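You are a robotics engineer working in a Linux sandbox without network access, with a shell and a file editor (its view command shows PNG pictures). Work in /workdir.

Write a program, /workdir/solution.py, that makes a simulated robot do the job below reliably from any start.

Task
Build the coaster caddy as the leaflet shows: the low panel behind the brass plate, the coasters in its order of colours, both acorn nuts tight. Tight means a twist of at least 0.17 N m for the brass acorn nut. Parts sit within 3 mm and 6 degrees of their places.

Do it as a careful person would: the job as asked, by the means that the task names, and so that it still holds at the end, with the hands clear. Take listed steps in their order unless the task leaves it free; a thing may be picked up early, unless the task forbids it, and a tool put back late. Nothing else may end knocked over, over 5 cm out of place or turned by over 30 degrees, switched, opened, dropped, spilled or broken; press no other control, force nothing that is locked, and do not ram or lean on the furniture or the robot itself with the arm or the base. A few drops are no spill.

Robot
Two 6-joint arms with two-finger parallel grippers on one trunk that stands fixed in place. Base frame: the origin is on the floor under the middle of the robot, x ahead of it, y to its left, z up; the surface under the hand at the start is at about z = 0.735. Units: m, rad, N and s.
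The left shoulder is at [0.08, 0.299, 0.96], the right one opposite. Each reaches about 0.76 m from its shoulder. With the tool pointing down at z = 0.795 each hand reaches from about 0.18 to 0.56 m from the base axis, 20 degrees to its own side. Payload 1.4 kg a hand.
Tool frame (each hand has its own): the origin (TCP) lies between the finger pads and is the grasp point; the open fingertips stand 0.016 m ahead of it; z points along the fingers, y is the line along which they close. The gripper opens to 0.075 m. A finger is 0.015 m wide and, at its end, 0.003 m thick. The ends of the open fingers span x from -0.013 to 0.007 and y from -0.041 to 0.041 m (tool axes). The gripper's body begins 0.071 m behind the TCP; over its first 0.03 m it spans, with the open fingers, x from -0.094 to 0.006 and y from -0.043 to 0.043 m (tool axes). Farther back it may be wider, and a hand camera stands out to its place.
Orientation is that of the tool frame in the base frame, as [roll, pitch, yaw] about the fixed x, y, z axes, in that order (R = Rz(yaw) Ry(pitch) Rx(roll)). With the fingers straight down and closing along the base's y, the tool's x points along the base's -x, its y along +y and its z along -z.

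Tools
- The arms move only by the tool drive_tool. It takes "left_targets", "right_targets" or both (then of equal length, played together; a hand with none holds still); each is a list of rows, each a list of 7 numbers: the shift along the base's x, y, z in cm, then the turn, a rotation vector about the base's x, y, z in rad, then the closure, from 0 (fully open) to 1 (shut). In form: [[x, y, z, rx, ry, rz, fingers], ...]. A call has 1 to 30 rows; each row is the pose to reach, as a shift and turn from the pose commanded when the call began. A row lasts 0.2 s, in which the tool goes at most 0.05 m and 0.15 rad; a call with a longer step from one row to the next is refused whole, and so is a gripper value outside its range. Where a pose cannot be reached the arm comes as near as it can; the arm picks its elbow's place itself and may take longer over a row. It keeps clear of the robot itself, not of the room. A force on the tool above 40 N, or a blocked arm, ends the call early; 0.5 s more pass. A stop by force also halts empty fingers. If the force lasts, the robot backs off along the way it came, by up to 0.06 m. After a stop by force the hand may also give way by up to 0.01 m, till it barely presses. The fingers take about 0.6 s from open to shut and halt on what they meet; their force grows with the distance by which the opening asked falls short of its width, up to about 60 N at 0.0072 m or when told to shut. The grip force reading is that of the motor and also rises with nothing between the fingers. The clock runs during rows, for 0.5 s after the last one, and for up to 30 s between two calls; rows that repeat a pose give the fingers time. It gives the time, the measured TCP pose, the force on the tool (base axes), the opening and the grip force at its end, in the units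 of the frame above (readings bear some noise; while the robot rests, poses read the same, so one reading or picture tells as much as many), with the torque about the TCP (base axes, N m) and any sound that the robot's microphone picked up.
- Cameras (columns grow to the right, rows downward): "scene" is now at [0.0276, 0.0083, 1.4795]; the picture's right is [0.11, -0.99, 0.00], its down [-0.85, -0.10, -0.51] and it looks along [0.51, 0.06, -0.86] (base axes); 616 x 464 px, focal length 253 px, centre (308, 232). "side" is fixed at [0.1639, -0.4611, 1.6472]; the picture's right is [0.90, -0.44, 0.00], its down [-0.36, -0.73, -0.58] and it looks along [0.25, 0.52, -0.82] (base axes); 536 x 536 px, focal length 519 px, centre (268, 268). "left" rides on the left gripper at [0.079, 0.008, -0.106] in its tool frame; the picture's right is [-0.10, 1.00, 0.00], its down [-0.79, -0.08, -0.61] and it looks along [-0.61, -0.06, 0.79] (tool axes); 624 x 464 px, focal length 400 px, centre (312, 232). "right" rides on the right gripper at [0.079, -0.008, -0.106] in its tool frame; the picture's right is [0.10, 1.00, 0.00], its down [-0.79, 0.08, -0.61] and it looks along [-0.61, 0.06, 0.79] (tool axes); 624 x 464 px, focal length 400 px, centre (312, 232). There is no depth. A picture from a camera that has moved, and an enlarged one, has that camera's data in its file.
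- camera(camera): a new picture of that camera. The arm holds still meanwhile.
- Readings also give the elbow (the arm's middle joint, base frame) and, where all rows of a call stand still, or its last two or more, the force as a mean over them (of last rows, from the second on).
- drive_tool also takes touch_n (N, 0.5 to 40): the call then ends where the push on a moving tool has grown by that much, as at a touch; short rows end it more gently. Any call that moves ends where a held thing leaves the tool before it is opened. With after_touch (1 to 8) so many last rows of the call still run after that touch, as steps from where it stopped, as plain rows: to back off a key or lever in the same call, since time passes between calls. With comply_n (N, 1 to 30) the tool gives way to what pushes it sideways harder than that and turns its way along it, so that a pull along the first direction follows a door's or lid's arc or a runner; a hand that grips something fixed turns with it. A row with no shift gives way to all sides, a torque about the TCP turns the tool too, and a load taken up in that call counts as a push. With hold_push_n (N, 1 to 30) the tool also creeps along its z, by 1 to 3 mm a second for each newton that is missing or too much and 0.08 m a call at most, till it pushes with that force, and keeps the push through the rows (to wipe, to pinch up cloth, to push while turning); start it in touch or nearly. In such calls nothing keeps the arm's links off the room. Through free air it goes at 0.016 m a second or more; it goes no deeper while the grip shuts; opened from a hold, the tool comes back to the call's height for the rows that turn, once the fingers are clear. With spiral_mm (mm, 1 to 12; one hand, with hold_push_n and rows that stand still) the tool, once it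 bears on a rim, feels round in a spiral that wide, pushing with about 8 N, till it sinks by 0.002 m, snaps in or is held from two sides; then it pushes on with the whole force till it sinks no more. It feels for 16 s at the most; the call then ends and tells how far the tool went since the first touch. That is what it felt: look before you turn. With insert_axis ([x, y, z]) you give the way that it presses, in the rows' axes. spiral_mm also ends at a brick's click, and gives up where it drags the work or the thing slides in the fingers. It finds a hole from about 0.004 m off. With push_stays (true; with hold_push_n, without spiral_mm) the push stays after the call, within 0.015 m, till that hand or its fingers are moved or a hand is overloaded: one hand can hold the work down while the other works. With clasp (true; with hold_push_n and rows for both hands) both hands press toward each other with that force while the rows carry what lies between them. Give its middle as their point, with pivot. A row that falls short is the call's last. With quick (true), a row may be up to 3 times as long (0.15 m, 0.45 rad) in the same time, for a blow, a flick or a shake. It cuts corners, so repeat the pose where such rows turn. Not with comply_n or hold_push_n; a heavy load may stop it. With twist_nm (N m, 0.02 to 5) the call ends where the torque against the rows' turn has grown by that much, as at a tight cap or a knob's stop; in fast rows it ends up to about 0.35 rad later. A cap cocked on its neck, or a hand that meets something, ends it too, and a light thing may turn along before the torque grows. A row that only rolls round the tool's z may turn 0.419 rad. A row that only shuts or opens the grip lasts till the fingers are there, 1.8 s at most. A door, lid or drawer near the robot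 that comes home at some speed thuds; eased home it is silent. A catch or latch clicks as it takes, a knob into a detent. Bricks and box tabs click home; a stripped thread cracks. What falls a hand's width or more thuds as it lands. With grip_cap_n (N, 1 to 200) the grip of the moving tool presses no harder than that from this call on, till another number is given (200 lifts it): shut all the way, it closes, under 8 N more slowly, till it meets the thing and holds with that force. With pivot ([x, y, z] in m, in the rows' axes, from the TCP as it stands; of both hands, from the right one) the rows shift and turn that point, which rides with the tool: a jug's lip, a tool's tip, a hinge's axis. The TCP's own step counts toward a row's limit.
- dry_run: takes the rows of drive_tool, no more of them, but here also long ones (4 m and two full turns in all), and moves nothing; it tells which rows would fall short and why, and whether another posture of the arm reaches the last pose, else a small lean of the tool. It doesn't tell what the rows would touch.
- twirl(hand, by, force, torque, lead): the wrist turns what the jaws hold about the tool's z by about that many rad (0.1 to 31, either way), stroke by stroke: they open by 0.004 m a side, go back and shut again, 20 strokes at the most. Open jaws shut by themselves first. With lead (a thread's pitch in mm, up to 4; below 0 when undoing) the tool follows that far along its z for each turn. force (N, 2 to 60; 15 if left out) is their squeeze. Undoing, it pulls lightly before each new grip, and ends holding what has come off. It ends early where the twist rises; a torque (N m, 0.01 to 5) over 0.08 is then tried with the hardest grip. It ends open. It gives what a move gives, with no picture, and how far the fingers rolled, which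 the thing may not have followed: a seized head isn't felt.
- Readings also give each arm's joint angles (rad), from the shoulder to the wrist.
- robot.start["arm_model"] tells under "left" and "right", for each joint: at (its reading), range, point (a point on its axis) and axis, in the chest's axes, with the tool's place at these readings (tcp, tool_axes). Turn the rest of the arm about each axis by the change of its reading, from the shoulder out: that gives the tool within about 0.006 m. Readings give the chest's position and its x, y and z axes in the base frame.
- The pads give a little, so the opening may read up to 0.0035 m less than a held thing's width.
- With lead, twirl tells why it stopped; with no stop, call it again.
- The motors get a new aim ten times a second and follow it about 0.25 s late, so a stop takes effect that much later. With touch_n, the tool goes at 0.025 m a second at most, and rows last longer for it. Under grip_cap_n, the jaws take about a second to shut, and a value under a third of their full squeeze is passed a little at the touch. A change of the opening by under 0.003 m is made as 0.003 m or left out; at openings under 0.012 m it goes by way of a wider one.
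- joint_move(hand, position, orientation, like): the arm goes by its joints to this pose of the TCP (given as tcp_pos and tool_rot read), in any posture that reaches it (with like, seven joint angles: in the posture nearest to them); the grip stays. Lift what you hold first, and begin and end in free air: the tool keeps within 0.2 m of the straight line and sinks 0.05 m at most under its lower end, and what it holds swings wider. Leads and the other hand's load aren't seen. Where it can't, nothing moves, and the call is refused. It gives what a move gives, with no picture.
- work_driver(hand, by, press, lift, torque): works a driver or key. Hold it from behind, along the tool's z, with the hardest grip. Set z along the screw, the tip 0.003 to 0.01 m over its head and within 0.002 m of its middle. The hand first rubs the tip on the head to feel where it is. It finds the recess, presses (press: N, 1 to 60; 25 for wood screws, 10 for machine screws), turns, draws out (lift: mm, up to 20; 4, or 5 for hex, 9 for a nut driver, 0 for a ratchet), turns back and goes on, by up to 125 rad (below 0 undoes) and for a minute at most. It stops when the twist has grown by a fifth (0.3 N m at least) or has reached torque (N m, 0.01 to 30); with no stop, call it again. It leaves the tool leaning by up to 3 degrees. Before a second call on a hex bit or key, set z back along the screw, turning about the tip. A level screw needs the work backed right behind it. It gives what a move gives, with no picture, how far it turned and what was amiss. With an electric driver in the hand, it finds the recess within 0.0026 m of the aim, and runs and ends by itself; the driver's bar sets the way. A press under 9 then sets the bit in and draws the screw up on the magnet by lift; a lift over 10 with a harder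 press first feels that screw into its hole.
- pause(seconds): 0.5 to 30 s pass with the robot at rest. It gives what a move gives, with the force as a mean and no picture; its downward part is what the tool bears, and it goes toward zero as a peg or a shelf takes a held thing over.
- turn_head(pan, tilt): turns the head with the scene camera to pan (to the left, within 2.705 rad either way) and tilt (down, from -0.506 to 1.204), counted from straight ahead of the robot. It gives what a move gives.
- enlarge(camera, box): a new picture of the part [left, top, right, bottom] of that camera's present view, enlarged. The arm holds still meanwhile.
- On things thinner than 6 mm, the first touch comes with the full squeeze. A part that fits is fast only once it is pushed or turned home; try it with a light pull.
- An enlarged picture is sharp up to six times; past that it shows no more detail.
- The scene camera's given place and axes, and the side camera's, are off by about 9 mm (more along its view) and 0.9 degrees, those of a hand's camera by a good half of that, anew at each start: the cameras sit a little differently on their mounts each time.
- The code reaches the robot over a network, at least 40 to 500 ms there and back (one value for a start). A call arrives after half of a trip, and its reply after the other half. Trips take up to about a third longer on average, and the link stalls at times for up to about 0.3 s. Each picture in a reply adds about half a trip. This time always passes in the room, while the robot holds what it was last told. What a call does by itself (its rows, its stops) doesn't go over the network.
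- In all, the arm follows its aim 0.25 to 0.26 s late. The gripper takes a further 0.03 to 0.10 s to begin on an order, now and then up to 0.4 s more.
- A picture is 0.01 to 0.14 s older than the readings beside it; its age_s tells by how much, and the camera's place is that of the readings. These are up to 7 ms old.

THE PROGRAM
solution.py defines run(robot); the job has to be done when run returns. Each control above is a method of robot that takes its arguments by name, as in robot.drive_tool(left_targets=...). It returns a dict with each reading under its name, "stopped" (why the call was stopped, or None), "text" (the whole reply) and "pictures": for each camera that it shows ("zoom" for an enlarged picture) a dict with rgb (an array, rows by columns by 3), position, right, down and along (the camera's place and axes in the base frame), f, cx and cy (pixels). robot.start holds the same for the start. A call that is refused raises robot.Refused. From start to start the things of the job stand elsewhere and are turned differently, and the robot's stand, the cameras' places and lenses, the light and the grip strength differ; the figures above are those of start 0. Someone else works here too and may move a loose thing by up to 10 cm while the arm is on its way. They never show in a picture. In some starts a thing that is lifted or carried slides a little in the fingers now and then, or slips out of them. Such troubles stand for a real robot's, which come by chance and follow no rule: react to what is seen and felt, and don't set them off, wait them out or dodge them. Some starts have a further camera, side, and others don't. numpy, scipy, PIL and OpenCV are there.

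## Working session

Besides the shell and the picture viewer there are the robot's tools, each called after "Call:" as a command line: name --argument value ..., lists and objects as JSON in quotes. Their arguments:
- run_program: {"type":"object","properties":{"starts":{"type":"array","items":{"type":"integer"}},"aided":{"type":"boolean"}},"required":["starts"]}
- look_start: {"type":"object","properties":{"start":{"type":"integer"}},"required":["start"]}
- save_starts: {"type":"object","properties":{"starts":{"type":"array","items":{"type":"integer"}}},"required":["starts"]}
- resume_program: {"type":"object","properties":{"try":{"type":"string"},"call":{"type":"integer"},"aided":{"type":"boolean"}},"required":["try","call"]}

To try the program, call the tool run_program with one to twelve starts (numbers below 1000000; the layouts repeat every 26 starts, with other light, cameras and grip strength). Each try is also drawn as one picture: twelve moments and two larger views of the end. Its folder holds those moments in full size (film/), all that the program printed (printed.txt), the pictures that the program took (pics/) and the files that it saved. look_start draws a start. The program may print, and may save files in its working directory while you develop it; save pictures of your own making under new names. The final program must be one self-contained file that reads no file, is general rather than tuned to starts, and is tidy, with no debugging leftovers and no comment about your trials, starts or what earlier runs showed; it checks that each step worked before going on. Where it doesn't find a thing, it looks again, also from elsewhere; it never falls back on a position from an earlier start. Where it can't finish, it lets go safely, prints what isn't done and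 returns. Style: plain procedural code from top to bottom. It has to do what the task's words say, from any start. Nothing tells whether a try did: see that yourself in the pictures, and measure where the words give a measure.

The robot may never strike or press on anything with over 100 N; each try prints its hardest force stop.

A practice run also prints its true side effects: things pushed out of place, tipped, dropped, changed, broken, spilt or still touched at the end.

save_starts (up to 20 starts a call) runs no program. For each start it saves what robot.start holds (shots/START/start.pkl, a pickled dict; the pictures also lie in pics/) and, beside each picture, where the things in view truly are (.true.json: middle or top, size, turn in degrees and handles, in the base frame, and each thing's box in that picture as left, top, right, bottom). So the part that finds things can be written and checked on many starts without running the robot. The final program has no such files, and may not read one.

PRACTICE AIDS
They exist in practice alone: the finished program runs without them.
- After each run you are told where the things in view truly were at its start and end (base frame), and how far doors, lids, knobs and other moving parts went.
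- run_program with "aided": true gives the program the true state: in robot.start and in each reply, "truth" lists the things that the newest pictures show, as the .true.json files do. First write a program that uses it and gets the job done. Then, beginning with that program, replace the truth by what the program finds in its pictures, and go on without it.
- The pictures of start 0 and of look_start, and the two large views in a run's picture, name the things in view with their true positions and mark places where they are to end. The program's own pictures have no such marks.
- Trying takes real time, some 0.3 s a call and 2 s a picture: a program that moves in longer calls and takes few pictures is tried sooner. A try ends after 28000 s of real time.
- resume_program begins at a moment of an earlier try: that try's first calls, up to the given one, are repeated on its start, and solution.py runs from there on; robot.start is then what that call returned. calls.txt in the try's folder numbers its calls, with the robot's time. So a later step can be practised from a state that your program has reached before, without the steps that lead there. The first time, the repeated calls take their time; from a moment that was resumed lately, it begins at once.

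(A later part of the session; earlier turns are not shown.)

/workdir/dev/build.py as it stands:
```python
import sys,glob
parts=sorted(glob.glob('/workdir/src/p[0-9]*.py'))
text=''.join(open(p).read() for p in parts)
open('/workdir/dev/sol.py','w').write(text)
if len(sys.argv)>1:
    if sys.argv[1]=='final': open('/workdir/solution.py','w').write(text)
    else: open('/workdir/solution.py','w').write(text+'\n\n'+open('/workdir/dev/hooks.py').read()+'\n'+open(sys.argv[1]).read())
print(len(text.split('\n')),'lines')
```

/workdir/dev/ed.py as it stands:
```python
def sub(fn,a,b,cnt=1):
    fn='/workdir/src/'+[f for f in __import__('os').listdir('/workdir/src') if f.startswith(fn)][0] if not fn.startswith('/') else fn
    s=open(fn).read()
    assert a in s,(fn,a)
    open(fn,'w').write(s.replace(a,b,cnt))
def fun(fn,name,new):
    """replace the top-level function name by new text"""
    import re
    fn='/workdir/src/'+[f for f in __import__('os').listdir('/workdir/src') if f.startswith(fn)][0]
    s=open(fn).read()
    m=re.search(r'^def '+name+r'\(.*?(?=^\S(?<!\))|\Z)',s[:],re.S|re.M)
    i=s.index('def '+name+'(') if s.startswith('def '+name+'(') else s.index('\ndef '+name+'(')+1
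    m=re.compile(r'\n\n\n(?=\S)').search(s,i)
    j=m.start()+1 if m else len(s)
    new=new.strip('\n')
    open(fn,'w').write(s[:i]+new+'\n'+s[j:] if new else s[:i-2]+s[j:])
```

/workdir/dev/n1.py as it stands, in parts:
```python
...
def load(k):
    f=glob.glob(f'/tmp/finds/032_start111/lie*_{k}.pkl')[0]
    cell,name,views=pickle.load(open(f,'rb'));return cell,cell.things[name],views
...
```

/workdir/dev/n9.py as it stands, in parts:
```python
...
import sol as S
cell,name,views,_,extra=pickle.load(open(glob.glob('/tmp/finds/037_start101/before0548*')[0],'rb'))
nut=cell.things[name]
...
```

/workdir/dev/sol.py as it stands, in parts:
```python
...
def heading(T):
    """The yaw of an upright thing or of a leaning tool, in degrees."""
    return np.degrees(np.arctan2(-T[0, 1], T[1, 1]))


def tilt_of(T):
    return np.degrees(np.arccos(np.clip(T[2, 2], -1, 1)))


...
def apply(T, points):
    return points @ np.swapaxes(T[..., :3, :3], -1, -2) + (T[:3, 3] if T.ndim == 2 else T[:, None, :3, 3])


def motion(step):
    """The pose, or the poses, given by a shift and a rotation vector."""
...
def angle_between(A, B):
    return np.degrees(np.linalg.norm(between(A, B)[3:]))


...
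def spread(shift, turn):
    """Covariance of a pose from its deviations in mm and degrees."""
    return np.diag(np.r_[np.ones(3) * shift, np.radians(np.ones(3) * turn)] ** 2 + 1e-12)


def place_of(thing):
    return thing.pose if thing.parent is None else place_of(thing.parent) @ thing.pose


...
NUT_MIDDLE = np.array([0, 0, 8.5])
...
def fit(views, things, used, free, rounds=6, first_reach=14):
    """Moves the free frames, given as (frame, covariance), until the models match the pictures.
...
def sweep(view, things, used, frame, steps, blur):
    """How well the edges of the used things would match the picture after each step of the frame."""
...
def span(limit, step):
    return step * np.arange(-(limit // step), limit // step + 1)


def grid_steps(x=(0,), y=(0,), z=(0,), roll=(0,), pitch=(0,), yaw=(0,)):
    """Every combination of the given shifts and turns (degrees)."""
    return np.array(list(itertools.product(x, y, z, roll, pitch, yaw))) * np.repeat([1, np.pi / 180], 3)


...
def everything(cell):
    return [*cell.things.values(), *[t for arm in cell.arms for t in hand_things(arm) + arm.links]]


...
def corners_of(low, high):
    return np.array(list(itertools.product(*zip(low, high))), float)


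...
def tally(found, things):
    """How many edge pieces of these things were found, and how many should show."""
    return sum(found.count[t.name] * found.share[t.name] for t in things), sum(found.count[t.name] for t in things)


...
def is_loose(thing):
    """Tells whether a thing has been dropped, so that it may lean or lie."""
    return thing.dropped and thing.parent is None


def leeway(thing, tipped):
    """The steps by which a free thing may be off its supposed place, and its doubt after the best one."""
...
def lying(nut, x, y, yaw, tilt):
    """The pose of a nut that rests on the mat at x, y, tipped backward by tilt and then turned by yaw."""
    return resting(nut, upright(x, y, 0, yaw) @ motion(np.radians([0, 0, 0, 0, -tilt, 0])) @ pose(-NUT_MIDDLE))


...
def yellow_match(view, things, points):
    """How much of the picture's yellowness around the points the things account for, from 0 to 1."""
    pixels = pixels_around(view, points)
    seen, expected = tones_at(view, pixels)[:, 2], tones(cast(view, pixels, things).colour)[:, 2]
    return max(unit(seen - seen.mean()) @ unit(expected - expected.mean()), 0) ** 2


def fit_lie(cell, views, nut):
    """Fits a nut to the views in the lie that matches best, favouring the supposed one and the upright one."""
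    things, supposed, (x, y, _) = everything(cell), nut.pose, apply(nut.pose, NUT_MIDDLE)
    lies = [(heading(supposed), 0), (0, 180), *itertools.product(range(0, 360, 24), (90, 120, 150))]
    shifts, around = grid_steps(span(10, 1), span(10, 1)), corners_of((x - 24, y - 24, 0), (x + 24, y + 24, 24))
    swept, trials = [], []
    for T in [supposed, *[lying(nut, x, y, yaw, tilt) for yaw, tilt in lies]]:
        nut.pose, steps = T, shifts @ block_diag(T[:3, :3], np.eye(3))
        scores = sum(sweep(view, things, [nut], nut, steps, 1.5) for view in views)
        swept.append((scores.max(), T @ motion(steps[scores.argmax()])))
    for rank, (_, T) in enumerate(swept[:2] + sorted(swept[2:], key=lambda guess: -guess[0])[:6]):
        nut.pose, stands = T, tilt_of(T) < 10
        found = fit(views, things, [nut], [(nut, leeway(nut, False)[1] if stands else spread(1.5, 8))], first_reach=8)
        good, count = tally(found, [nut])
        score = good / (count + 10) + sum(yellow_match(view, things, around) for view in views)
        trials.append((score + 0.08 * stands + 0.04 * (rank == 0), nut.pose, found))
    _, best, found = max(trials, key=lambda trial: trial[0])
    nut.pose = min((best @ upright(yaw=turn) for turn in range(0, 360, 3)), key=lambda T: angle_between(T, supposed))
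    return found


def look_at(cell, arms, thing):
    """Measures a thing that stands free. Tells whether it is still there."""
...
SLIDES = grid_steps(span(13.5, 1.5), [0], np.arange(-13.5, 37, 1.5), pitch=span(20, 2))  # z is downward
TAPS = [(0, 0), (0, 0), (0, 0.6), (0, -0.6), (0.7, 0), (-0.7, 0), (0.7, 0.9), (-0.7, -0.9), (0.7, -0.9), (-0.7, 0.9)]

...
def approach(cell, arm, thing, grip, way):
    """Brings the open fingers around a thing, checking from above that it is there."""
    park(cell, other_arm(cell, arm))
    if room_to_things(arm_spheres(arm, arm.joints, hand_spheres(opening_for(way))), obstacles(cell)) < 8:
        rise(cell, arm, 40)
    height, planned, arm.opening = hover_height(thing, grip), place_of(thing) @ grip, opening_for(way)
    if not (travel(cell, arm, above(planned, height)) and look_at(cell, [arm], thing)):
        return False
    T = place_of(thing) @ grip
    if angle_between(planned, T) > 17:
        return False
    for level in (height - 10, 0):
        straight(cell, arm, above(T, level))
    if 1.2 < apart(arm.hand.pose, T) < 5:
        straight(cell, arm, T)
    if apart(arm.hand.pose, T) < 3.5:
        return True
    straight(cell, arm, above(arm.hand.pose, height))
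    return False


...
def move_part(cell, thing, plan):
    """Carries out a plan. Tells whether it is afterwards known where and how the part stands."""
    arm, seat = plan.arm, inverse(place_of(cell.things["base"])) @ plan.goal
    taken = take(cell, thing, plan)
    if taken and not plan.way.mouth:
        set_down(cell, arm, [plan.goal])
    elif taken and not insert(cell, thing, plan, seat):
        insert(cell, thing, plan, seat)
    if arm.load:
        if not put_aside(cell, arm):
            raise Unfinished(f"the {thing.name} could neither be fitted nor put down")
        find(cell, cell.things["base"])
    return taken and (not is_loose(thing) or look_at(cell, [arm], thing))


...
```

```bash
cd /workdir/dev; export OMP_NUM_THREADS=1; cat > n11.py <<'E'
from n1 import *
import sol as S
def variant(cell, views, nut, lies_t, tight):
    things, supposed, (x, y, _) = everything(cell), nut.pose, apply(nut.pose, NUT_MIDDLE)
    lies = [(heading(supposed), 0), (0, 180), *itertools.product(range(0, 360, 24), lies_t)]
    shifts, around = grid_steps(span(10, 1), span(10, 1)), corners_of((x - 24, y - 24, 0), (x + 24, y + 24, 24))
    swept, trials = [], []
    for T in [supposed, *[lying(nut, x, y, yaw, tilt) for yaw, tilt in lies]]:
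        nut.pose, steps = T, shifts @ block_diag(T[:3, :3], np.eye(3))
        scores = sum(sweep(view, things, [nut], nut, steps, 1.5) for view in views)
        swept.append((scores.max(), T @ motion(steps[scores.argmax()])))
    for rank, (_, T) in enumerate(swept[:2] + sorted(swept[2:], key=lambda guess: -guess[0])[:6]):
        nut.pose, stands = T, tilt_of(T) < 10
        R=block_diag(T[:3,:3],T[:3,:3]).T
        D=spread(1.5,8) if not tight else R@spread((1.5,1.5,tight[0]),(tight[1],tight[1],8))@R.T
        found = fit(views, things, [nut], [(nut, leeway(nut, False)[1] if stands else D)], first_reach=8)
        good, count = tally(found, [nut])
        score = good / (count + 10) + sum(yellow_match(view, things, around) for view in views)
        trials.append((score + 0.08 * stands + 0.04 * (rank == 0), nut.pose, found))
    trials.sort(key=lambda t:-t[0]);b=trials[0];t=tilt_of(b[1])
    o=[x[0] for x in trials if abs(tilt_of(x[1])-t)>35]
    return f"{t:4.0f} {b[0]-(o[0] if o else 0):.2f}"
fs=[f for r in ('032_start111','037_start101','038_start101') for f in sorted(glob.glob(f'/tmp/finds/{r}/lie*'))]
seen=set();k=0
for f in fs:
    cell,name,views=pickle.load(open(f,'rb'));nut=cell.things[name];m=apply(nut.pose,NUT_MIDDLE)
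    key=(f[:-8].split('_')[1][-7:],f.split('/')[3],round(m[0]/15),round(m[1]/15))
    if m[0]>170 or m[1]>150 or key in seen or f.split('/')[3][:3]=='038' and int(f.split('lie')[1][:4])>640: continue
    seen.add(key);k+=1
    if k%2!=int(sys.argv[1]): continue
    T=nut.pose;out=[]
    for a in (((90,120,150),None),((90,125,156),(1,2)),((90,156),(1,1.5))):
        nut.pose=T;out.append(variant(cell,views,nut,*a))
    print(f[11:14],f.split('lie')[1][:4],len(views),m[:2].round(),f'was {tilt_of(T):.0f} |',' | '.join(out))
E
time (python3 n11.py 0 > /tmp/a1.txt & python3 n11.py 1 > /tmp/a2.txt; wait); sort /tmp/a1.txt /tmp/a2.txt
```

```text
032 0425 1 [  -7. -323.] was 0 |    0 0.09 |    0 0.06 |    0 0.06
032 0425 1 [  51. -202.] was 0 |  158 0.10 |  157 0.09 |  157 0.09
032 0445 2 [-115.  -40.] was 158 |  159 0.60 |  159 0.61 |  159 0.61
032 0466 2 [-115.  -35.] was 152 |   91 0.15 |   90 0.10 |   90 0.11
032 0486 2 [-114.  -38.] was 178 |  179 0.18 |  178 0.18 |  178 0.32
032 0501 2 [-113.  -40.] was 178 |  178 0.14 |  178 0.18 |  178 0.33
032 0519 2 [-114.  -39.] was 178 |  178 0.12 |  178 0.15 |  178 0.39
032 0522 2 [-114.  -39.] was 178 |  178 0.27 |  178 0.34 |  178 0.28
032 0538 2 [-115.  -40.] was 178 |  177 0.35 |  177 0.48 |  178 0.47
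032 0543 2 [-115.  -40.] was 177 |  178 0.08 |  178 0.26 |  178 0.26
032 0558 2 [-114.   60.] was 177 |  178 0.07 |  178 0.10 |  178 0.40
032 0561 2 [-114.   60.] was 178 |  179 0.13 |  179 0.12 |  178 0.34
032 0576 2 [-113.   60.] was 178 |  179 0.07 |  178 0.16 |  178 0.27
032 0579 2 [-112.   60.] was 179 |  178 0.25 |  178 0.27 |  178 0.27
032 0594 2 [-115.   60.] was 179 |  177 0.20 |  178 0.17 |  178 0.15
032 0613 2 [-114.   62.] was 127 |  159 0.25 |  157 0.21 |  157 0.22
032 0616 2 [-111.   65.] was 159 |  157 0.10 |  158 0.16 |  159 0.31
032 0632 2 [-113.   59.] was 109 |  130 0.35 |  127 0.30 |  156 0.02
037 0409 1 [  41. -300.] was 0 |    0 0.09 |    0 0.08 |    0 0.10
037 0409 1 [ -32. -310.] was 0 |    0 0.07 |    0 0.07 |    0 0.07
037 0424 1 [ -84. -194.] was 0 |  154 0.10 |  156 0.10 |  156 0.10
037 0427 2 [ -88. -193.] was 154 |  154 0.41 |  154 0.47 |  154 0.46
037 0442 2 [-115.  -40.] was 84 |   89 0.34 |   90 0.32 |   90 0.32
037 0461 2 [-115.  -41.] was 0 |    0 0.27 |    0 0.27 |    0 0.26
037 0501 1 [ -32. -217.] was 0 |  157 0.08 |  157 0.08 |  157 0.08
037 0520 2 [-114.  -40.] was 87 |   88 0.36 |   88 0.34 |   88 0.30
037 0539 2 [-116.  -40.] was 0 |    0 0.16 |    0 0.11 |    0 0.12
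037 0545 2 [-116.  -40.] was 0 |    0 0.15 |    0 0.17 |    0 0.17
037 0548 1 [ -99. -132.] was 0 |   81 0.03 |    0 0.07 |    0 0.07
038 0409 1 [  41. -300.] was 0 |    0 0.11 |    0 0.07 |    0 0.08
038 0409 1 [ -84. -230.] was 0 |    0 0.03 |    0 0.04 |    0 0.04
038 0412 2 [ -82. -230.] was 0 |  156 0.19 |  156 0.29 |  156 0.28
038 0433 2 [-116.  -40.] was 157 |  157 0.23 |  157 0.40 |  157 0.40
038 0436 2 [-117.  -39.] was 157 |  157 0.44 |  157 0.56 |  157 0.56
038 0451 2 [-113.  -40.] was 87 |   87 0.27 |   87 0.25 |   87 0.27
038 0459 2 [-112.  -42.] was 92 |   92 0.35 |   92 0.37 |   92 0.37
038 0474 2 [-116.  -40.] was 92 |   91 0.29 |   90 0.29 |   90 0.24
038 0494 2 [-113.  -40.] was 91 |   89 0.36 |   90 0.26 |   90 0.34
038 0497 2 [-111.  -38.] was 89 |   86 0.55 |   89 0.47 |   89 0.46
038 0512 2 [-115.  -40.] was 0 |    0 0.17 |    0 0.15 |    0 0.16
038 0559 1 [ -32. -218.] was 0 |  157 0.01 |  157 0.01 |  157 0.01
038 0562 2 [ -36. -216.] was 157 |  158 0.32 |  158 0.30 |  157 0.31
038 0580 2 [-114.   62.] was 158 |  156 0.44 |  157 0.38 |  157 0.38
038 0598 2 [-116.  -40.] was 86 |   91 0.37 |   90 0.30 |   90 0.32
038 0601 2 [-115.  -42.] was 91 |   90 0.93 |   91 0.91 |   91 0.49
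038 0616 2 [-116.  -39.] was 1 |    1 0.21 |    1 0.14 |    1 0.14
038 0622 2 [-116.  -39.] was 1 |    1 0.10 |    1 0.12 |    1 0.12
038 0625 1 [-132.   50.] was 0 |   80 0.05 |    0 0.07 |    0 0.07
038 0630 1 [-132.   50.] was 0 |   80 0.03 |    0 0.03 |    0 0.05
038 0640 1 [-132.   50.] was 0 |   80 0.12 |   89 0.02 |    0 0.00
real	2m15.347s
user	4m8.428s
sys	0m8.389s
```

```bash
cd /workdir/dev; export OMP_NUM_THREADS=1; python3 - <<'E'
from ed import *
sub('p5','(90, 120, 150))]','(90, 125, 156))]')
sub('p5','''        nut.pose, stands = T, tilt_of(T) < 10
        found = fit(views, things, [nut], [(nut, leeway(nut, False)[1] if stands else spread(1.5, 8))], first_reach=8)
''','''        nut.pose, stands, axes = T, tilt_of(T) < 10, block_diag(*[T[:3, :3]] * 2)
        doubt = leeway(nut, False)[1] if stands else axes.T @ spread((1.5, 1.5, 1), (2, 2, 8)) @ axes
        found = fit(views, things, [nut], [(nut, doubt)], first_reach=8)
''')
sub('p7','''    return taken and (not is_loose(thing) or look_at(cell, [arm], thing))''','''    seen_otherwise = angle_between(plan.start, place_of(thing)) > GRIP_LEEWAY
    return (taken or seen_otherwise) and (not is_loose(thing) or look_at(cell, [arm], thing))''')
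sub('p7','''    if angle_between(planned, T) > 17:''','''    if angle_between(planned, T) > GRIP_LEEWAY:''')
sub('p7','''TAPS = [''','''GRIP_LEEWAY = 17  # degrees by which a thing may prove to be turned before its move is planned anew
TAPS = [''')
E
python3 build.py; python3 lint.py; timeout 300 python3 ksim.py 91 0 | tail -4
```

```text
2039 lines
unused top ['run']
fields never read set()
long lines []
== 91 stand [-497.2   35.2 -744. ] nuts [array([  -0.1, -316. ,   -0. ]), array([  50., -310.,   -0.])]
The right nut is down on the handle and took a twist of 0.34 N m.
The left nut is down on the handle and took a twist of 0.34 N m.
total 1140
```

```bash
cd /workdir/dev; cp -r ../src ../old/src039; python3 build.py e0.py
```

```text
2039 lines
```

Call:
run_program --starts '[122,123,124,125,126,127,128,129,130,131,132,133]'

```text
start 122: the program ran to its end; ended at 1363 s after 662 calls; force stops 0; side effects: none; picture: runs/039_start122/film.png
truly, at the start (base frame, m): walnut caddy end middle [0.53, -0.213, 0.806], turned 90.0 degrees; walnut caddy end middle [0.53, -0.283, 0.806], turned 90.0 degrees; tall leather panel middle [0.455, 0.202, 0.776], turned -90.0 degrees; low leather panel middle [0.4, 0.202, 0.762], turned -90.0 degrees; small burgundy coaster middle [0.54, 0.181, 0.789], turned -90.0 degrees; small green coaster middle [0.54, 0.292, 0.789], turned -90.0 degrees; small black coaster middle [0.54, 0.107, 0.789], turned -90.0 degrees; small black coaster middle [0.54, 0.218, 0.789], turned -90.0 degrees; small green coaster middle [0.54, 0.144, 0.789], turned -90.0 degrees; small burgundy coaster middle [0.54, 0.255, 0.789], turned -90.0 degrees; caddy handle middle [0.41, -0.253, 0.76], turned -90.0 degrees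; brass acorn nut middle [0.485, -0.353, 0.754], turned -90.0 degrees; brass acorn nut middle [0.537, -0.364, 0.754], turned 88.0 degrees; caddy base middle [0.5, -0.043, 0.822], turned -90.0 degrees; caddy project board middle [0.5, -0.043, 0.752], turned -90.0 degrees; brass letter y type middle [0.57, 0.438, 0.754], turned 87.0 degrees
truly, at the end (base frame, m): walnut caddy end middle [0.504, 0.05, 0.816], turned -91.0 degrees; walnut caddy end middle [0.502, -0.137, 0.816], turned 90.0 degrees; tall leather panel middle [0.553, -0.044, 0.786], turned -91.0 degrees; low leather panel middle [0.452, -0.045, 0.772], turned -91.0 degrees; small burgundy coaster middle [0.502, -0.108, 0.799], turned -91.0 degrees; small green coaster middle [0.504, -0.004, 0.799], turned -91.0 degrees; small black coaster middle [0.502, -0.056, 0.799], turned -91.0 degrees; small black coaster middle [0.505, -0.03, 0.799], turned -91.0 degrees; small green coaster middle [0.503, -0.082, 0.799], turned -91.0 degrees; small burgundy coaster middle [0.503, 0.022, 0.799], turned -91.0 degrees; caddy handle middle [0.503, -0.043, 0.885], turned -91.0 degrees; brass acorn nut middle [0.504, 0.05, 0.901], turned -39.0 degrees; brass acorn nut middle [0.502, -0.137, 0.901], turned 100.0 degrees; brass letter y type middle [0.57, 0.438, 0.754], turned 87.0 degrees; brass letter h type middle [0.57, 0.378, 0.754], turned 0.0 degrees; brass star type middle [0.57, 0.497, 0.754], turned -86.0 degrees
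The right nut is down on the handle and took a twist of 0.38 N m.
The left nut is down on the handle and took a twist of 0.35 N m.
The caddy is built and both nuts are tight.

start 123: the program ran to its end; ended at 1392 s after 669 calls; force stops 0; side effects: none; picture: runs/039_start123/film.png
truly, at the start (base frame, m): walnut caddy end middle [0.53, -0.213, 0.806], turned 90.0 degrees; walnut caddy end middle [0.53, -0.283, 0.806], turned 90.0 degrees; tall leather panel middle [0.455, 0.202, 0.776], turned -90.0 degrees; low leather panel middle [0.4, 0.202, 0.762], turned -90.0 degrees; small burgundy coaster middle [0.54, 0.181, 0.789], turned -90.0 degrees; small green coaster middle [0.54, 0.292, 0.789], turned -90.0 degrees; small black coaster middle [0.54, 0.107, 0.789], turned -90.0 degrees; small black coaster middle [0.54, 0.218, 0.789], turned -90.0 degrees; small green coaster middle [0.54, 0.144, 0.789], turned -90.0 degrees; small burgundy coaster middle [0.54, 0.255, 0.789], turned -90.0 degrees; caddy handle middle [0.41, -0.253, 0.76], turned -90.0 degrees; brass acorn nut middle [0.485, -0.353, 0.754], turned -90.0 degrees; brass acorn nut middle [0.55, -0.353, 0.754], turned -90.0 degrees; caddy base middle [0.5, -0.043, 0.822], turned -90.0 degrees; caddy project board middle [0.5, -0.043, 0.752], turned -90.0 degrees; brass star type middle [0.57, 0.497, 0.754], turned -86.0 degrees
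truly, at the end (base frame, m): walnut caddy end middle [0.506, 0.05, 0.816], turned -91.0 degrees; walnut caddy end middle [0.503, -0.138, 0.816], turned 89.0 degrees; tall leather panel middle [0.554, -0.045, 0.786], turned -91.0 degrees; low leather panel middle [0.453, -0.044, 0.772], turned -91.0 degrees; small burgundy coaster middle [0.504, -0.109, 0.799], turned -91.0 degrees; small green coaster middle [0.505, -0.005, 0.799], turned -91.0 degrees; small black coaster middle [0.504, -0.057, 0.799], turned -91.0 degrees; small black coaster middle [0.506, -0.031, 0.799], turned -91.0 degrees; small green coaster middle [0.503, -0.083, 0.799], turned -91.0 degrees; small burgundy coaster middle [0.506, 0.021, 0.799], turned -91.0 degrees; caddy handle middle [0.504, -0.044, 0.885], turned -91.0 degrees; brass acorn nut middle [0.502, -0.137, 0.901], turned -115.0 degrees; brass acorn nut middle [0.505, 0.049, 0.901], turned -40.0 degrees; brass letter y type middle [0.57, 0.438, 0.754], turned 87.0 degrees; brass star type middle [0.57, 0.497, 0.754], turned -86.0 degrees; brass letter h type middle [0.57, 0.378, 0.754], turned 0.0 degrees
The right nut is down on the handle and took a twist of 0.34 N m.
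The left nut is down on the handle and took a twist of 0.34 N m.
The caddy is built and both nuts are tight.

start 124: the program ran to its end; ended at 1417 s after 658 calls; force stops 0; side effects: none; picture: runs/039_start124/film.png
truly, at the start (base frame, m): walnut caddy end middle [0.48, -0.113, 0.806], turned 90.0 degrees; walnut caddy end middle [0.48, -0.183, 0.806], turned 90.0 degrees; tall leather panel middle [0.405, 0.302, 0.776], turned -90.0 degrees; low leather panel middle [0.35, 0.302, 0.762], turned -90.0 degrees; small burgundy coaster middle [0.49, 0.281, 0.789], turned -90.0 degrees; small green coaster middle [0.49, 0.392, 0.789], turned -90.0 degrees; small black coaster middle [0.49, 0.207, 0.789], turned -90.0 degrees; small black coaster middle [0.49, 0.318, 0.789], turned -90.0 degrees; small green coaster middle [0.49, 0.244, 0.789], turned -90.0 degrees; small burgundy coaster middle [0.49, 0.355, 0.789], turned -90.0 degrees; caddy handle middle [0.36, -0.153, 0.76], turned -90.0 degrees; brass acorn nut middle [0.435, -0.253, 0.754], turned -90.0 degrees; brass acorn nut middle [0.5, -0.253, 0.754], turned -90.0 degrees; brass letter h type middle [0.52, 0.478, 0.754], turned 0.0 degrees; brass letter y type middle [0.52, 0.538, 0.754], turned 87.0 degrees; brass star type middle [0.52, 0.597, 0.754], turned -86.0 degrees
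truly, at the end (base frame, m): walnut caddy end middle [0.453, 0.151, 0.816], turned -91.0 degrees; walnut caddy end middle [0.451, -0.036, 0.816], turned 89.0 degrees; tall leather panel middle [0.502, 0.057, 0.786], turned -90.0 degrees; low leather panel middle [0.401, 0.059, 0.772], turned -90.0 degrees; small burgundy coaster middle [0.452, -0.008, 0.799], turned -91.0 degrees; small green coaster middle [0.452, 0.096, 0.799], turned -91.0 degrees; small black coaster middle [0.451, 0.044, 0.799], turned -91.0 degrees; small black coaster middle [0.45, 0.07, 0.799], turned -91.0 degrees; small green coaster middle [0.452, 0.018, 0.799], turned -91.0 degrees; small burgundy coaster middle [0.453, 0.122, 0.799], turned -91.0 degrees; caddy handle middle [0.452, 0.056, 0.885], turned -91.0 degrees; brass acorn nut middle [0.451, -0.037, 0.901], turned -117.0 degrees; brass acorn nut middle [0.452, 0.15, 0.901], turned 23.0 degrees; brass letter h type middle [0.52, 0.478, 0.754], turned 0.0 degrees; brass letter y type middle [0.52, 0.538, 0.754], turned 87.0 degrees; brass star type middle [0.52, 0.597, 0.754], turned -86.0 degrees
The right nut is down on the handle and took a twist of 0.34 N m.
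The left nut is down on the handle and took a twist of 0.33 N m.
The caddy is built and both nuts are tight.

start 125: the program ran to its end; ended at 1385 s after 662 calls; force stops 0; side effects: none; picture: runs/039_start125/film.png
truly, at the start (base frame, m): walnut caddy end middle [0.53, -0.213, 0.806], turned 90.0 degrees; walnut caddy end middle [0.53, -0.283, 0.806], turned 90.0 degrees; tall leather panel middle [0.455, 0.202, 0.776], turned -90.0 degrees; low leather panel middle [0.4, 0.202, 0.762], turned -90.0 degrees; small burgundy coaster middle [0.54, 0.181, 0.789], turned -90.0 degrees; small green coaster middle [0.54, 0.292, 0.789], turned -90.0 degrees; small black coaster middle [0.54, 0.107, 0.789], turned -90.0 degrees; small black coaster middle [0.54, 0.218, 0.789], turned -90.0 degrees; small green coaster middle [0.54, 0.144, 0.789], turned -90.0 degrees; small burgundy coaster middle [0.54, 0.255, 0.789], turned -90.0 degrees; caddy handle middle [0.41, -0.253, 0.76], turned -90.0 degrees; brass acorn nut middle [0.477, -0.333, 0.754], turned 17.0 degrees; brass acorn nut middle [0.555, -0.323, 0.754], turned 110.0 degrees; caddy base middle [0.5, -0.043, 0.822], turned -90.0 degrees; caddy project board middle [0.5, -0.043, 0.752], turned -90.0 degrees; brass letter y type middle [0.57, 0.438, 0.754], turned 87.0 degrees
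truly, at the end (base frame, m): walnut caddy end middle [0.504, 0.05, 0.816], turned -90.0 degrees; walnut caddy end middle [0.502, -0.137, 0.816], turned 89.0 degrees; tall leather panel middle [0.553, -0.046, 0.786], turned -91.0 degrees; low leather panel middle [0.453, -0.042, 0.772], turned -90.0 degrees; small burgundy coaster middle [0.504, -0.108, 0.799], turned -90.0 degrees; small green coaster middle [0.505, -0.004, 0.799], turned -91.0 degrees; small black coaster middle [0.503, -0.056, 0.799], turned -91.0 degrees; small black coaster middle [0.505, -0.03, 0.799], turned -91.0 degrees; small green coaster middle [0.503, -0.082, 0.799], turned -90.0 degrees; small burgundy coaster middle [0.504, 0.022, 0.799], turned -90.0 degrees; caddy handle middle [0.503, -0.043, 0.885], turned -91.0 degrees; brass acorn nut middle [0.502, -0.136, 0.901], turned -8.0 degrees; brass acorn nut middle [0.504, 0.05, 0.901], turned 59.0 degrees; brass letter y type middle [0.57, 0.438, 0.754], turned 87.0 degrees; brass letter h type middle [0.57, 0.378, 0.754], turned 0.0 degrees; brass star type middle [0.57, 0.497, 0.754], turned -86.0 degrees
The right nut is down on the handle and took a twist of 0.33 N m.
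The left nut is down on the handle and took a twist of 0.43 N m.
The caddy is built and both nuts are tight.

start 126: the program ran to its end; ended at 1447 s after 704 calls; force stops 0; side effects: none; picture: runs/039_start126/film.png
truly, at the start (base frame, m): walnut caddy end middle [0.53, -0.213, 0.806], turned 90.0 degrees; walnut caddy end middle [0.53, -0.283, 0.806], turned 90.0 degrees; tall leather panel middle [0.455, 0.202, 0.776], turned -90.0 degrees; low leather panel middle [0.4, 0.202, 0.762], turned -90.0 degrees; small burgundy coaster middle [0.54, 0.181, 0.789], turned -90.0 degrees; small green coaster middle [0.54, 0.292, 0.789], turned -90.0 degrees; small black coaster middle [0.54, 0.107, 0.789], turned -90.0 degrees; small black coaster middle [0.54, 0.218, 0.789], turned -90.0 degrees; small green coaster middle [0.54, 0.144, 0.789], turned -90.0 degrees; small burgundy coaster middle [0.54, 0.255, 0.789], turned -90.0 degrees; caddy handle middle [0.41, -0.253, 0.76], turned -90.0 degrees; brass acorn nut middle [0.467, -0.366, 0.754], turned -72.0 degrees; brass acorn nut middle [0.55, -0.353, 0.754], turned -90.0 degrees; brass letter y type middle [0.57, 0.438, 0.754], turned 87.0 degrees; brass star type middle [0.57, 0.497, 0.754], turned -86.0 degrees; brass letter h type middle [0.57, 0.378, 0.754], turned 0.0 degrees
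truly, at the end (base frame, m): walnut caddy end middle [0.507, 0.049, 0.816], turned -91.0 degrees; walnut caddy end middle [0.504, -0.138, 0.816], turned 89.0 degrees; tall leather panel middle [0.556, -0.046, 0.786], turned -91.0 degrees; low leather panel middle [0.455, -0.044, 0.772], turned -91.0 degrees; small burgundy coaster middle [0.506, -0.109, 0.799], turned -91.0 degrees; small green coaster middle [0.508, -0.005, 0.799], turned -91.0 degrees; small black coaster middle [0.506, -0.057, 0.799], turned -91.0 degrees; small black coaster middle [0.507, -0.031, 0.799], turned -91.0 degrees; small green coaster middle [0.506, -0.083, 0.799], turned -91.0 degrees; small burgundy coaster middle [0.508, 0.02, 0.799], turned -91.0 degrees; caddy handle middle [0.506, -0.044, 0.885], turned -91.0 degrees; brass acorn nut middle [0.504, -0.138, 0.901], turned -38.0 degrees; brass acorn nut middle [0.507, 0.049, 0.901], turned -51.0 degrees; brass letter y type middle [0.57, 0.438, 0.754], turned 87.0 degrees; brass letter h type middle [0.57, 0.378, 0.754], turned 0.0 degrees; brass star type middle [0.57, 0.497, 0.754], turned -86.0 degrees
The right nut is down on the handle and took a twist of 0.33 N m.
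The left nut is down on the handle and took a twist of 0.33 N m.
The caddy is built and both nuts are tight.

start 127: the program ran to its end; ended at 1464 s after 697 calls; force stops 0; side effects: none; picture: runs/039_start127/film.png
truly, at the start (base frame, m): walnut caddy end middle [0.53, -0.213, 0.806], turned 90.0 degrees; walnut caddy end middle [0.53, -0.283, 0.806], turned 90.0 degrees; tall leather panel middle [0.455, 0.202, 0.776], turned -90.0 degrees; low leather panel middle [0.4, 0.202, 0.762], turned -90.0 degrees; small burgundy coaster middle [0.54, 0.181, 0.789], turned -90.0 degrees; small green coaster middle [0.54, 0.292, 0.789], turned -90.0 degrees; small black coaster middle [0.54, 0.107, 0.789], turned -90.0 degrees; small black coaster middle [0.54, 0.218, 0.789], turned -90.0 degrees; small green coaster middle [0.54, 0.144, 0.789], turned -90.0 degrees; small burgundy coaster middle [0.54, 0.255, 0.789], turned -90.0 degrees; caddy handle middle [0.41, -0.253, 0.76], turned -90.0 degrees; brass acorn nut middle [0.485, -0.353, 0.754], turned -90.0 degrees; brass acorn nut middle [0.542, -0.343, 0.754], turned -127.0 degrees; caddy base middle [0.5, -0.043, 0.822], turned -90.0 degrees; caddy project board middle [0.5, -0.043, 0.752], turned -90.0 degrees; brass letter y type middle [0.57, 0.438, 0.754], turned 87.0 degrees
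truly, at the end (base frame, m): walnut caddy end middle [0.504, 0.051, 0.816], turned -91.0 degrees; walnut caddy end middle [0.502, -0.137, 0.816], turned 89.0 degrees; tall leather panel middle [0.553, -0.045, 0.786], turned -90.0 degrees; low leather panel middle [0.452, -0.043, 0.772], turned -90.0 degrees; small burgundy coaster middle [0.501, -0.108, 0.799], turned -91.0 degrees; small green coaster middle [0.504, -0.004, 0.799], turned -91.0 degrees; small black coaster middle [0.501, -0.056, 0.799], turned -91.0 degrees; small black coaster middle [0.503, -0.03, 0.799], turned -91.0 degrees; small green coaster middle [0.502, -0.082, 0.799], turned -91.0 degrees; small burgundy coaster middle [0.502, 0.022, 0.799], turned -91.0 degrees; caddy handle middle [0.503, -0.043, 0.885], turned -91.0 degrees; brass acorn nut middle [0.503, 0.05, 0.901], turned -119.0 degrees; brass acorn nut middle [0.501, -0.137, 0.901], turned -111.0 degrees; brass letter y type middle [0.57, 0.438, 0.754], turned 87.0 degrees; brass letter h type middle [0.57, 0.378, 0.754], turned 0.0 degrees; brass star type middle [0.57, 0.497, 0.754], turned -86.0 degrees
The right nut is down on the handle and took a twist of 0.35 N m.
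The left nut is down on the handle and took a twist of 0.41 N m.
The caddy is built and both nuts are tight.

start 128: the program ran to its end; ended at 1411 s after 667 calls; force stops 0; side effects: none; picture: runs/039_start128/film.png
truly, at the start (base frame, m): walnut caddy end middle [0.53, -0.313, 0.806], turned 90.0 degrees; walnut caddy end middle [0.53, -0.383, 0.806], turned 90.0 degrees; tall leather panel middle [0.455, 0.102, 0.776], turned -90.0 degrees; low leather panel middle [0.4, 0.102, 0.762], turned -90.0 degrees; small burgundy coaster middle [0.54, 0.081, 0.789], turned -90.0 degrees; small green coaster middle [0.54, 0.192, 0.789], turned -90.0 degrees; small black coaster middle [0.54, 0.007, 0.789], turned -90.0 degrees; small black coaster middle [0.54, 0.118, 0.789], turned -90.0 degrees; small green coaster middle [0.54, 0.044, 0.789], turned -90.0 degrees; small burgundy coaster middle [0.54, 0.155, 0.789], turned -90.0 degrees; caddy handle middle [0.41, -0.353, 0.76], turned -90.0 degrees; brass acorn nut middle [0.5, -0.452, 0.754], turned 31.0 degrees; brass acorn nut middle [0.569, -0.462, 0.754], turned 54.0 degrees; caddy base middle [0.5, -0.143, 0.822], turned -90.0 degrees; caddy project board middle [0.5, -0.143, 0.752], turned -90.0 degrees; brass star type middle [0.57, 0.397, 0.754], turned -86.0 degrees
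truly, at the end (base frame, m): walnut caddy end middle [0.511, -0.045, 0.816], turned -92.0 degrees; walnut caddy end middle [0.503, -0.232, 0.816], turned 87.0 degrees; tall leather panel middle [0.557, -0.141, 0.786], turned -92.0 degrees; low leather panel middle [0.457, -0.136, 0.772], turned -92.0 degrees; small burgundy coaster middle [0.506, -0.204, 0.799], turned -93.0 degrees; small green coaster middle [0.51, -0.099, 0.799], turned -93.0 degrees; small black coaster middle [0.507, -0.151, 0.799], turned -92.0 degrees; small black coaster middle [0.509, -0.126, 0.799], turned -93.0 degrees; small green coaster middle [0.506, -0.178, 0.799], turned -93.0 degrees; small burgundy coaster middle [0.511, -0.073, 0.799], turned -93.0 degrees; caddy handle middle [0.507, -0.139, 0.885], turned -92.0 degrees; brass acorn nut middle [0.502, -0.232, 0.901], turned 22.0 degrees; brass acorn nut middle [0.51, -0.045, 0.901], turned 106.0 degrees; brass star type middle [0.57, 0.397, 0.754], turned -86.0 degrees; brass letter s type middle [0.57, 0.457, 0.754], turned 2.0 degrees; brass letter y type middle [0.57, 0.338, 0.754], turned 87.0 degrees
The right nut is down on the handle and took a twist of 0.36 N m.
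The left nut is down on the handle and took a twist of 0.34 N m.
The caddy is built and both nuts are tight.

start 129: the program ran to its end; ended at 1349 s after 659 calls; force stops 0; side effects: none; picture: runs/039_start129/film.png
truly, at the start (base frame, m): walnut caddy end middle [0.53, -0.263, 0.806], turned 90.0 degrees; walnut caddy end middle [0.53, -0.333, 0.806], turned 90.0 degrees; tall leather panel middle [0.455, 0.152, 0.776], turned -90.0 degrees; low leather panel middle [0.4, 0.152, 0.762], turned -90.0 degrees; small burgundy coaster middle [0.54, 0.131, 0.789], turned -90.0 degrees; small green coaster middle [0.54, 0.242, 0.789], turned -90.0 degrees; small black coaster middle [0.54, 0.057, 0.789], turned -90.0 degrees; small black coaster middle [0.54, 0.168, 0.789], turned -90.0 degrees; small green coaster middle [0.54, 0.094, 0.789], turned -90.0 degrees; small burgundy coaster middle [0.54, 0.205, 0.789], turned -90.0 degrees; caddy handle middle [0.41, -0.303, 0.76], turned -90.0 degrees; brass acorn nut middle [0.495, -0.386, 0.754], turned -67.0 degrees; brass acorn nut middle [0.55, -0.403, 0.754], turned -90.0 degrees; caddy base middle [0.5, -0.093, 0.822], turned -90.0 degrees; caddy project board middle [0.5, -0.093, 0.752], turned -90.0 degrees; brass star type middle [0.57, 0.447, 0.754], turned -86.0 degrees
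truly, at the end (base frame, m): walnut caddy end middle [0.504, 0.002, 0.816], turned -91.0 degrees; walnut caddy end middle [0.501, -0.186, 0.816], turned 89.0 degrees; tall leather panel middle [0.553, -0.093, 0.786], turned -91.0 degrees; low leather panel middle [0.452, -0.091, 0.772], turned -91.0 degrees; small burgundy coaster middle [0.502, -0.157, 0.799], turned -91.0 degrees; small green coaster middle [0.505, -0.053, 0.799], turned -91.0 degrees; small black coaster middle [0.503, -0.105, 0.799], turned -91.0 degrees; small black coaster middle [0.504, -0.079, 0.799], turned -91.0 degrees; small green coaster middle [0.503, -0.131, 0.799], turned -91.0 degrees; small burgundy coaster middle [0.504, -0.027, 0.799], turned -91.0 degrees; caddy handle middle [0.503, -0.093, 0.885], turned -91.0 degrees; brass acorn nut middle [0.501, -0.185, 0.901], turned -92.0 degrees; brass acorn nut middle [0.504, 0.002, 0.901], turned -40.0 degrees; brass star type middle [0.57, 0.447, 0.754], turned -86.0 degrees; brass letter y type middle [0.57, 0.388, 0.754], turned 87.0 degrees; brass letter s type middle [0.57, 0.507, 0.754], turned 2.0 degrees
The right nut is down on the handle and took a twist of 0.33 N m.
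The left nut is down on the handle and took a twist of 0.39 N m.
The caddy is built and both nuts are tight.

start 130: the program ran to its end; ended at 1503 s after 711 calls; force stops 0; side effects: none; picture: runs/039_start130/film.png
truly, at the start (base frame, m): walnut caddy end middle [0.48, -0.113, 0.806], turned 90.0 degrees; walnut caddy end middle [0.48, -0.183, 0.806], turned 90.0 degrees; tall leather panel middle [0.405, 0.302, 0.776], turned -90.0 degrees; low leather panel middle [0.35, 0.302, 0.762], turned -90.0 degrees; small burgundy coaster middle [0.49, 0.281, 0.789], turned -90.0 degrees; small green coaster middle [0.49, 0.392, 0.789], turned -90.0 degrees; small black coaster middle [0.49, 0.207, 0.789], turned -90.0 degrees; small black coaster middle [0.49, 0.318, 0.789], turned -90.0 degrees; small green coaster middle [0.49, 0.244, 0.789], turned -90.0 degrees; small burgundy coaster middle [0.49, 0.355, 0.789], turned -90.0 degrees; caddy handle middle [0.36, -0.153, 0.76], turned -90.0 degrees; brass acorn nut middle [0.435, -0.253, 0.754], turned -90.0 degrees; brass acorn nut middle [0.5, -0.253, 0.754], turned -90.0 degrees; brass letter h type middle [0.52, 0.478, 0.754], turned 0.0 degrees; brass letter y type middle [0.52, 0.538, 0.754], turned 87.0 degrees; brass star type middle [0.52, 0.597, 0.754], turned -86.0 degrees
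truly, at the end (base frame, m): walnut caddy end middle [0.453, 0.151, 0.816], turned -91.0 degrees; walnut caddy end middle [0.451, -0.037, 0.816], turned 89.0 degrees; tall leather panel middle [0.502, 0.057, 0.786], turned -91.0 degrees; low leather panel middle [0.401, 0.058, 0.772], turned -91.0 degrees; small burgundy coaster middle [0.451, -0.008, 0.799], turned -91.0 degrees; small green coaster middle [0.453, 0.096, 0.799], turned -91.0 degrees; small black coaster middle [0.452, 0.044, 0.799], turned -91.0 degrees; small black coaster middle [0.451, 0.07, 0.799], turned -91.0 degrees; small green coaster middle [0.452, 0.018, 0.799], turned -91.0 degrees; small burgundy coaster middle [0.454, 0.122, 0.799], turned -91.0 degrees; caddy handle middle [0.453, 0.056, 0.885], turned -91.0 degrees; brass acorn nut middle [0.453, 0.15, 0.901], turned -119.0 degrees; brass acorn nut middle [0.451, -0.037, 0.901], turned -118.0 degrees; brass letter h type middle [0.52, 0.478, 0.754], turned 0.0 degrees; brass letter y type middle [0.52, 0.538, 0.754], turned 87.0 degrees; brass star type middle [0.52, 0.597, 0.754], turned -86.0 degrees
The right nut is down on the handle and took a twist of 0.34 N m.
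The left nut is down on the handle and took a twist of 0.36 N m.
The caddy is built and both nuts are tight.

start 131: the program ran to its end; ended at 1625 s after 664 calls; force stops 0; side effects: none; picture: runs/039_start131/film.png
truly, at the start (base frame, m): walnut caddy end middle [0.48, -0.113, 0.806], turned 90.0 degrees; walnut caddy end middle [0.48, -0.183, 0.806], turned 90.0 degrees; tall leather panel middle [0.405, 0.302, 0.776], turned -90.0 degrees; low leather panel middle [0.35, 0.302, 0.762], turned -90.0 degrees; small burgundy coaster middle [0.49, 0.281, 0.789], turned -90.0 degrees; small green coaster middle [0.49, 0.392, 0.789], turned -90.0 degrees; small black coaster middle [0.49, 0.207, 0.789], turned -90.0 degrees; small black coaster middle [0.49, 0.318, 0.789], turned -90.0 degrees; small green coaster middle [0.49, 0.244, 0.789], turned -90.0 degrees; small burgundy coaster middle [0.49, 0.355, 0.789], turned -90.0 degrees; caddy handle middle [0.36, -0.153, 0.76], turned -90.0 degrees; brass acorn nut middle [0.439, -0.239, 0.754], turned 111.0 degrees; brass acorn nut middle [0.5, -0.253, 0.754], turned -90.0 degrees; brass letter h type middle [0.52, 0.478, 0.754], turned 0.0 degrees; brass letter y type middle [0.52, 0.538, 0.754], turned 87.0 degrees; brass star type middle [0.52, 0.597, 0.754], turned -86.0 degrees
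truly, at the end (base frame, m): walnut caddy end middle [0.454, 0.15, 0.816], turned -91.0 degrees; walnut caddy end middle [0.452, -0.036, 0.816], turned 89.0 degrees; tall leather panel middle [0.503, 0.056, 0.786], turned -91.0 degrees; low leather panel middle [0.402, 0.058, 0.772], turned -91.0 degrees; small burgundy coaster middle [0.451, -0.008, 0.799], turned -91.0 degrees; small green coaster middle [0.453, 0.096, 0.799], turned -91.0 degrees; small black coaster middle [0.453, 0.044, 0.799], turned -91.0 degrees; small black coaster middle [0.452, 0.07, 0.799], turned -91.0 degrees; small green coaster middle [0.452, 0.018, 0.799], turned -91.0 degrees; small burgundy coaster middle [0.454, 0.122, 0.799], turned -91.0 degrees; caddy handle middle [0.453, 0.057, 0.885], turned -91.0 degrees; brass acorn nut middle [0.451, -0.037, 0.901], turned 86.0 degrees; brass acorn nut middle [0.454, 0.15, 0.901], turned 23.0 degrees; brass letter h type middle [0.52, 0.478, 0.754], turned 0.0 degrees; brass letter y type middle [0.52, 0.538, 0.754], turned 87.0 degrees; brass star type middle [0.52, 0.597, 0.754], turned -86.0 degrees
The right nut is down on the handle and took a twist of 0.36 N m.
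The left nut is down on the handle and took a twist of 0.34 N m.
The caddy is built and both nuts are tight.

start 132: the program ran to its end; ended at 1423 s after 662 calls; force stops 0; side effects: none; picture: runs/039_start132/film.png
truly, at the start (base frame, m): walnut caddy end middle [0.53, -0.213, 0.806], turned 90.0 degrees; walnut caddy end middle [0.53, -0.283, 0.806], turned 90.0 degrees; tall leather panel middle [0.455, 0.202, 0.776], turned -90.0 degrees; low leather panel middle [0.4, 0.202, 0.762], turned -90.0 degrees; small burgundy coaster middle [0.54, 0.181, 0.789], turned -90.0 degrees; small green coaster middle [0.54, 0.292, 0.789], turned -90.0 degrees; small black coaster middle [0.54, 0.107, 0.789], turned -90.0 degrees; small black coaster middle [0.54, 0.218, 0.789], turned -90.0 degrees; small green coaster middle [0.54, 0.144, 0.789], turned -90.0 degrees; small burgundy coaster middle [0.54, 0.255, 0.789], turned -90.0 degrees; caddy handle middle [0.41, -0.253, 0.76], turned -90.0 degrees; brass acorn nut middle [0.473, -0.358, 0.754], turned 165.0 degrees; brass acorn nut middle [0.55, -0.353, 0.754], turned -90.0 degrees; brass letter y type middle [0.57, 0.438, 0.754], turned 87.0 degrees; brass star type middle [0.57, 0.497, 0.754], turned -86.0 degrees; brass letter h type middle [0.57, 0.378, 0.754], turned 0.0 degrees
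truly, at the end (base frame, m): walnut caddy end middle [0.504, 0.05, 0.816], turned -90.0 degrees; walnut caddy end middle [0.502, -0.137, 0.816], turned 89.0 degrees; tall leather panel middle [0.553, -0.045, 0.786], turned -91.0 degrees; low leather panel middle [0.452, -0.044, 0.772], turned -91.0 degrees; small burgundy coaster middle [0.504, -0.108, 0.799], turned -90.0 degrees; small green coaster middle [0.505, -0.004, 0.799], turned -91.0 degrees; small black coaster middle [0.503, -0.057, 0.799], turned -90.0 degrees; small black coaster middle [0.505, -0.031, 0.799], turned -90.0 degrees; small green coaster middle [0.503, -0.082, 0.799], turned -91.0 degrees; small burgundy coaster middle [0.504, 0.021, 0.799], turned -90.0 degrees; caddy handle middle [0.503, -0.044, 0.885], turned -91.0 degrees; brass acorn nut middle [0.504, 0.05, 0.901], turned -122.0 degrees; brass acorn nut middle [0.502, -0.137, 0.901], turned -78.0 degrees; brass letter y type middle [0.57, 0.438, 0.754], turned 87.0 degrees; brass letter h type middle [0.57, 0.378, 0.754], turned 0.0 degrees; brass star type middle [0.57, 0.497, 0.754], turned -86.0 degrees
The right nut is down on the handle and took a twist of 0.39 N m.
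The left nut is down on the handle and took a twist of 0.36 N m.
The caddy is built and both nuts are tight.

start 133: the program ran to its end; ended at 1461 s after 714 calls; force stops 0; side effects: none; picture: runs/039_start133/film.png
truly, at the start (base frame, m): walnut caddy end middle [0.53, -0.213, 0.806], turned 90.0 degrees; walnut caddy end middle [0.53, -0.283, 0.806], turned 90.0 degrees; tall leather panel middle [0.455, 0.202, 0.776], turned -90.0 degrees; low leather panel middle [0.4, 0.202, 0.762], turned -90.0 degrees; small burgundy coaster middle [0.54, 0.181, 0.789], turned -90.0 degrees; small green coaster middle [0.54, 0.292, 0.789], turned -90.0 degrees; small black coaster middle [0.54, 0.107, 0.789], turned -90.0 degrees; small black coaster middle [0.54, 0.218, 0.789], turned -90.0 degrees; small green coaster middle [0.54, 0.144, 0.789], turned -90.0 degrees; small burgundy coaster middle [0.54, 0.255, 0.789], turned -90.0 degrees; caddy handle middle [0.41, -0.253, 0.76], turned -90.0 degrees; brass acorn nut middle [0.485, -0.353, 0.754], turned -90.0 degrees; brass acorn nut middle [0.55, -0.353, 0.754], turned -90.0 degrees; caddy base middle [0.5, -0.043, 0.822], turned -90.0 degrees; caddy project board middle [0.5, -0.043, 0.752], turned -90.0 degrees; brass letter y type middle [0.57, 0.438, 0.754], turned 87.0 degrees
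truly, at the end (base frame, m): walnut caddy end middle [0.506, 0.05, 0.816], turned -91.0 degrees; walnut caddy end middle [0.503, -0.138, 0.816], turned 90.0 degrees; tall leather panel middle [0.555, -0.045, 0.786], turned -91.0 degrees; low leather panel middle [0.454, -0.045, 0.772], turned -91.0 degrees; small burgundy coaster middle [0.503, -0.109, 0.799], turned -91.0 degrees; small green coaster middle [0.506, -0.005, 0.799], turned -91.0 degrees; small black coaster middle [0.504, -0.057, 0.799], turned -91.0 degrees; small black coaster middle [0.504, -0.031, 0.799], turned -91.0 degrees; small green coaster middle [0.504, -0.082, 0.799], turned -91.0 degrees; small burgundy coaster middle [0.504, 0.021, 0.799], turned -91.0 degrees; caddy handle middle [0.504, -0.044, 0.885], turned -91.0 degrees; brass acorn nut middle [0.502, -0.137, 0.901], turned -118.0 degrees; brass acorn nut middle [0.505, 0.05, 0.901], turned -37.0 degrees; brass letter y type middle [0.57, 0.438, 0.754], turned 87.0 degrees; brass letter h type middle [0.57, 0.378, 0.754], turned 0.0 degrees; brass star type middle [0.57, 0.497, 0.754], turned -86.0 degrees
The right nut is down on the handle and took a twist of 0.40 N m.
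The left nut is down on the handle and took a twist of 0.38 N m.
The caddy is built and both nuts are tight.
```

```bash
cd /workdir/dev; export OMP_NUM_THREADS=1; python3 a3.py 039 | cut -c1-220 | head -70
```

```text
039_start122 h:enter23@388 ln:take-fail@525 ln:found@527 {'tp': 2, 'fbc': 2, 'sbc': 2, 'ln': 2} Mz [] off 2.06
039_start123 le:enter21@118 {'tp': 2, 'fbc': 2, 'sbc': 2} Mz [] off 1.37
039_start124 le:enter23@121 {'fbc': 2, 'sbc': 2, 'ln': 2} Mz [] off 1.49
039_start125 re:enter21@66 le:snapG@92 {'tp': 2, 'fbc': 2, 'sbc': 2} Mz [] off 1.49
039_start126 STOP@#97stopped in row 8 (left hand): the held thing left the tool;  le:snap@101 le:found@101 STOP@#143stopped in row 10 (left hand): the held thing left the tool; tp:snap@147 tp:found@147 fbc:snapG@240 fbc:
039_start127 fgc:snapG@278 fbc:found@345 h:enter36@415 rn:enter18@447 ln:enter19@583 {'tp': 2, 'fbc': 2, 'sbc': 2} Mz [] off 2.2
039_start128 fgc:snap@266 {'tp': 2, 'fbc': 2, 'sbc': 2} Mz [] off 1.32
039_start129  {'tp': 2, 'fbc': 2, 'sbc': 2} Mz [] off 1.8
039_start130 re:snapG@51 le:enter41@140 fbc:found@350 sbc:snapG@362 {'fbc': 2, 'sbc': 2, 'ln': 2} Mz [] off 2.05
039_start131 fbc:snapG@204 ln:enter18@551 {'fbc': 2, 'sbc': 2, 'ln': 2} Mz [] off 1.72
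039_start132 le:enter21@120 {'tp': 2, 'fbc': 2, 'sbc': 2} Mz [] off 1.39
039_start133 re:enter58@103 le:snapG@147 fbc:found@386 h:enter23@443 {'tp': 2, 'fbc': 2, 'sbc': 2} Mz [] off 1.43
```

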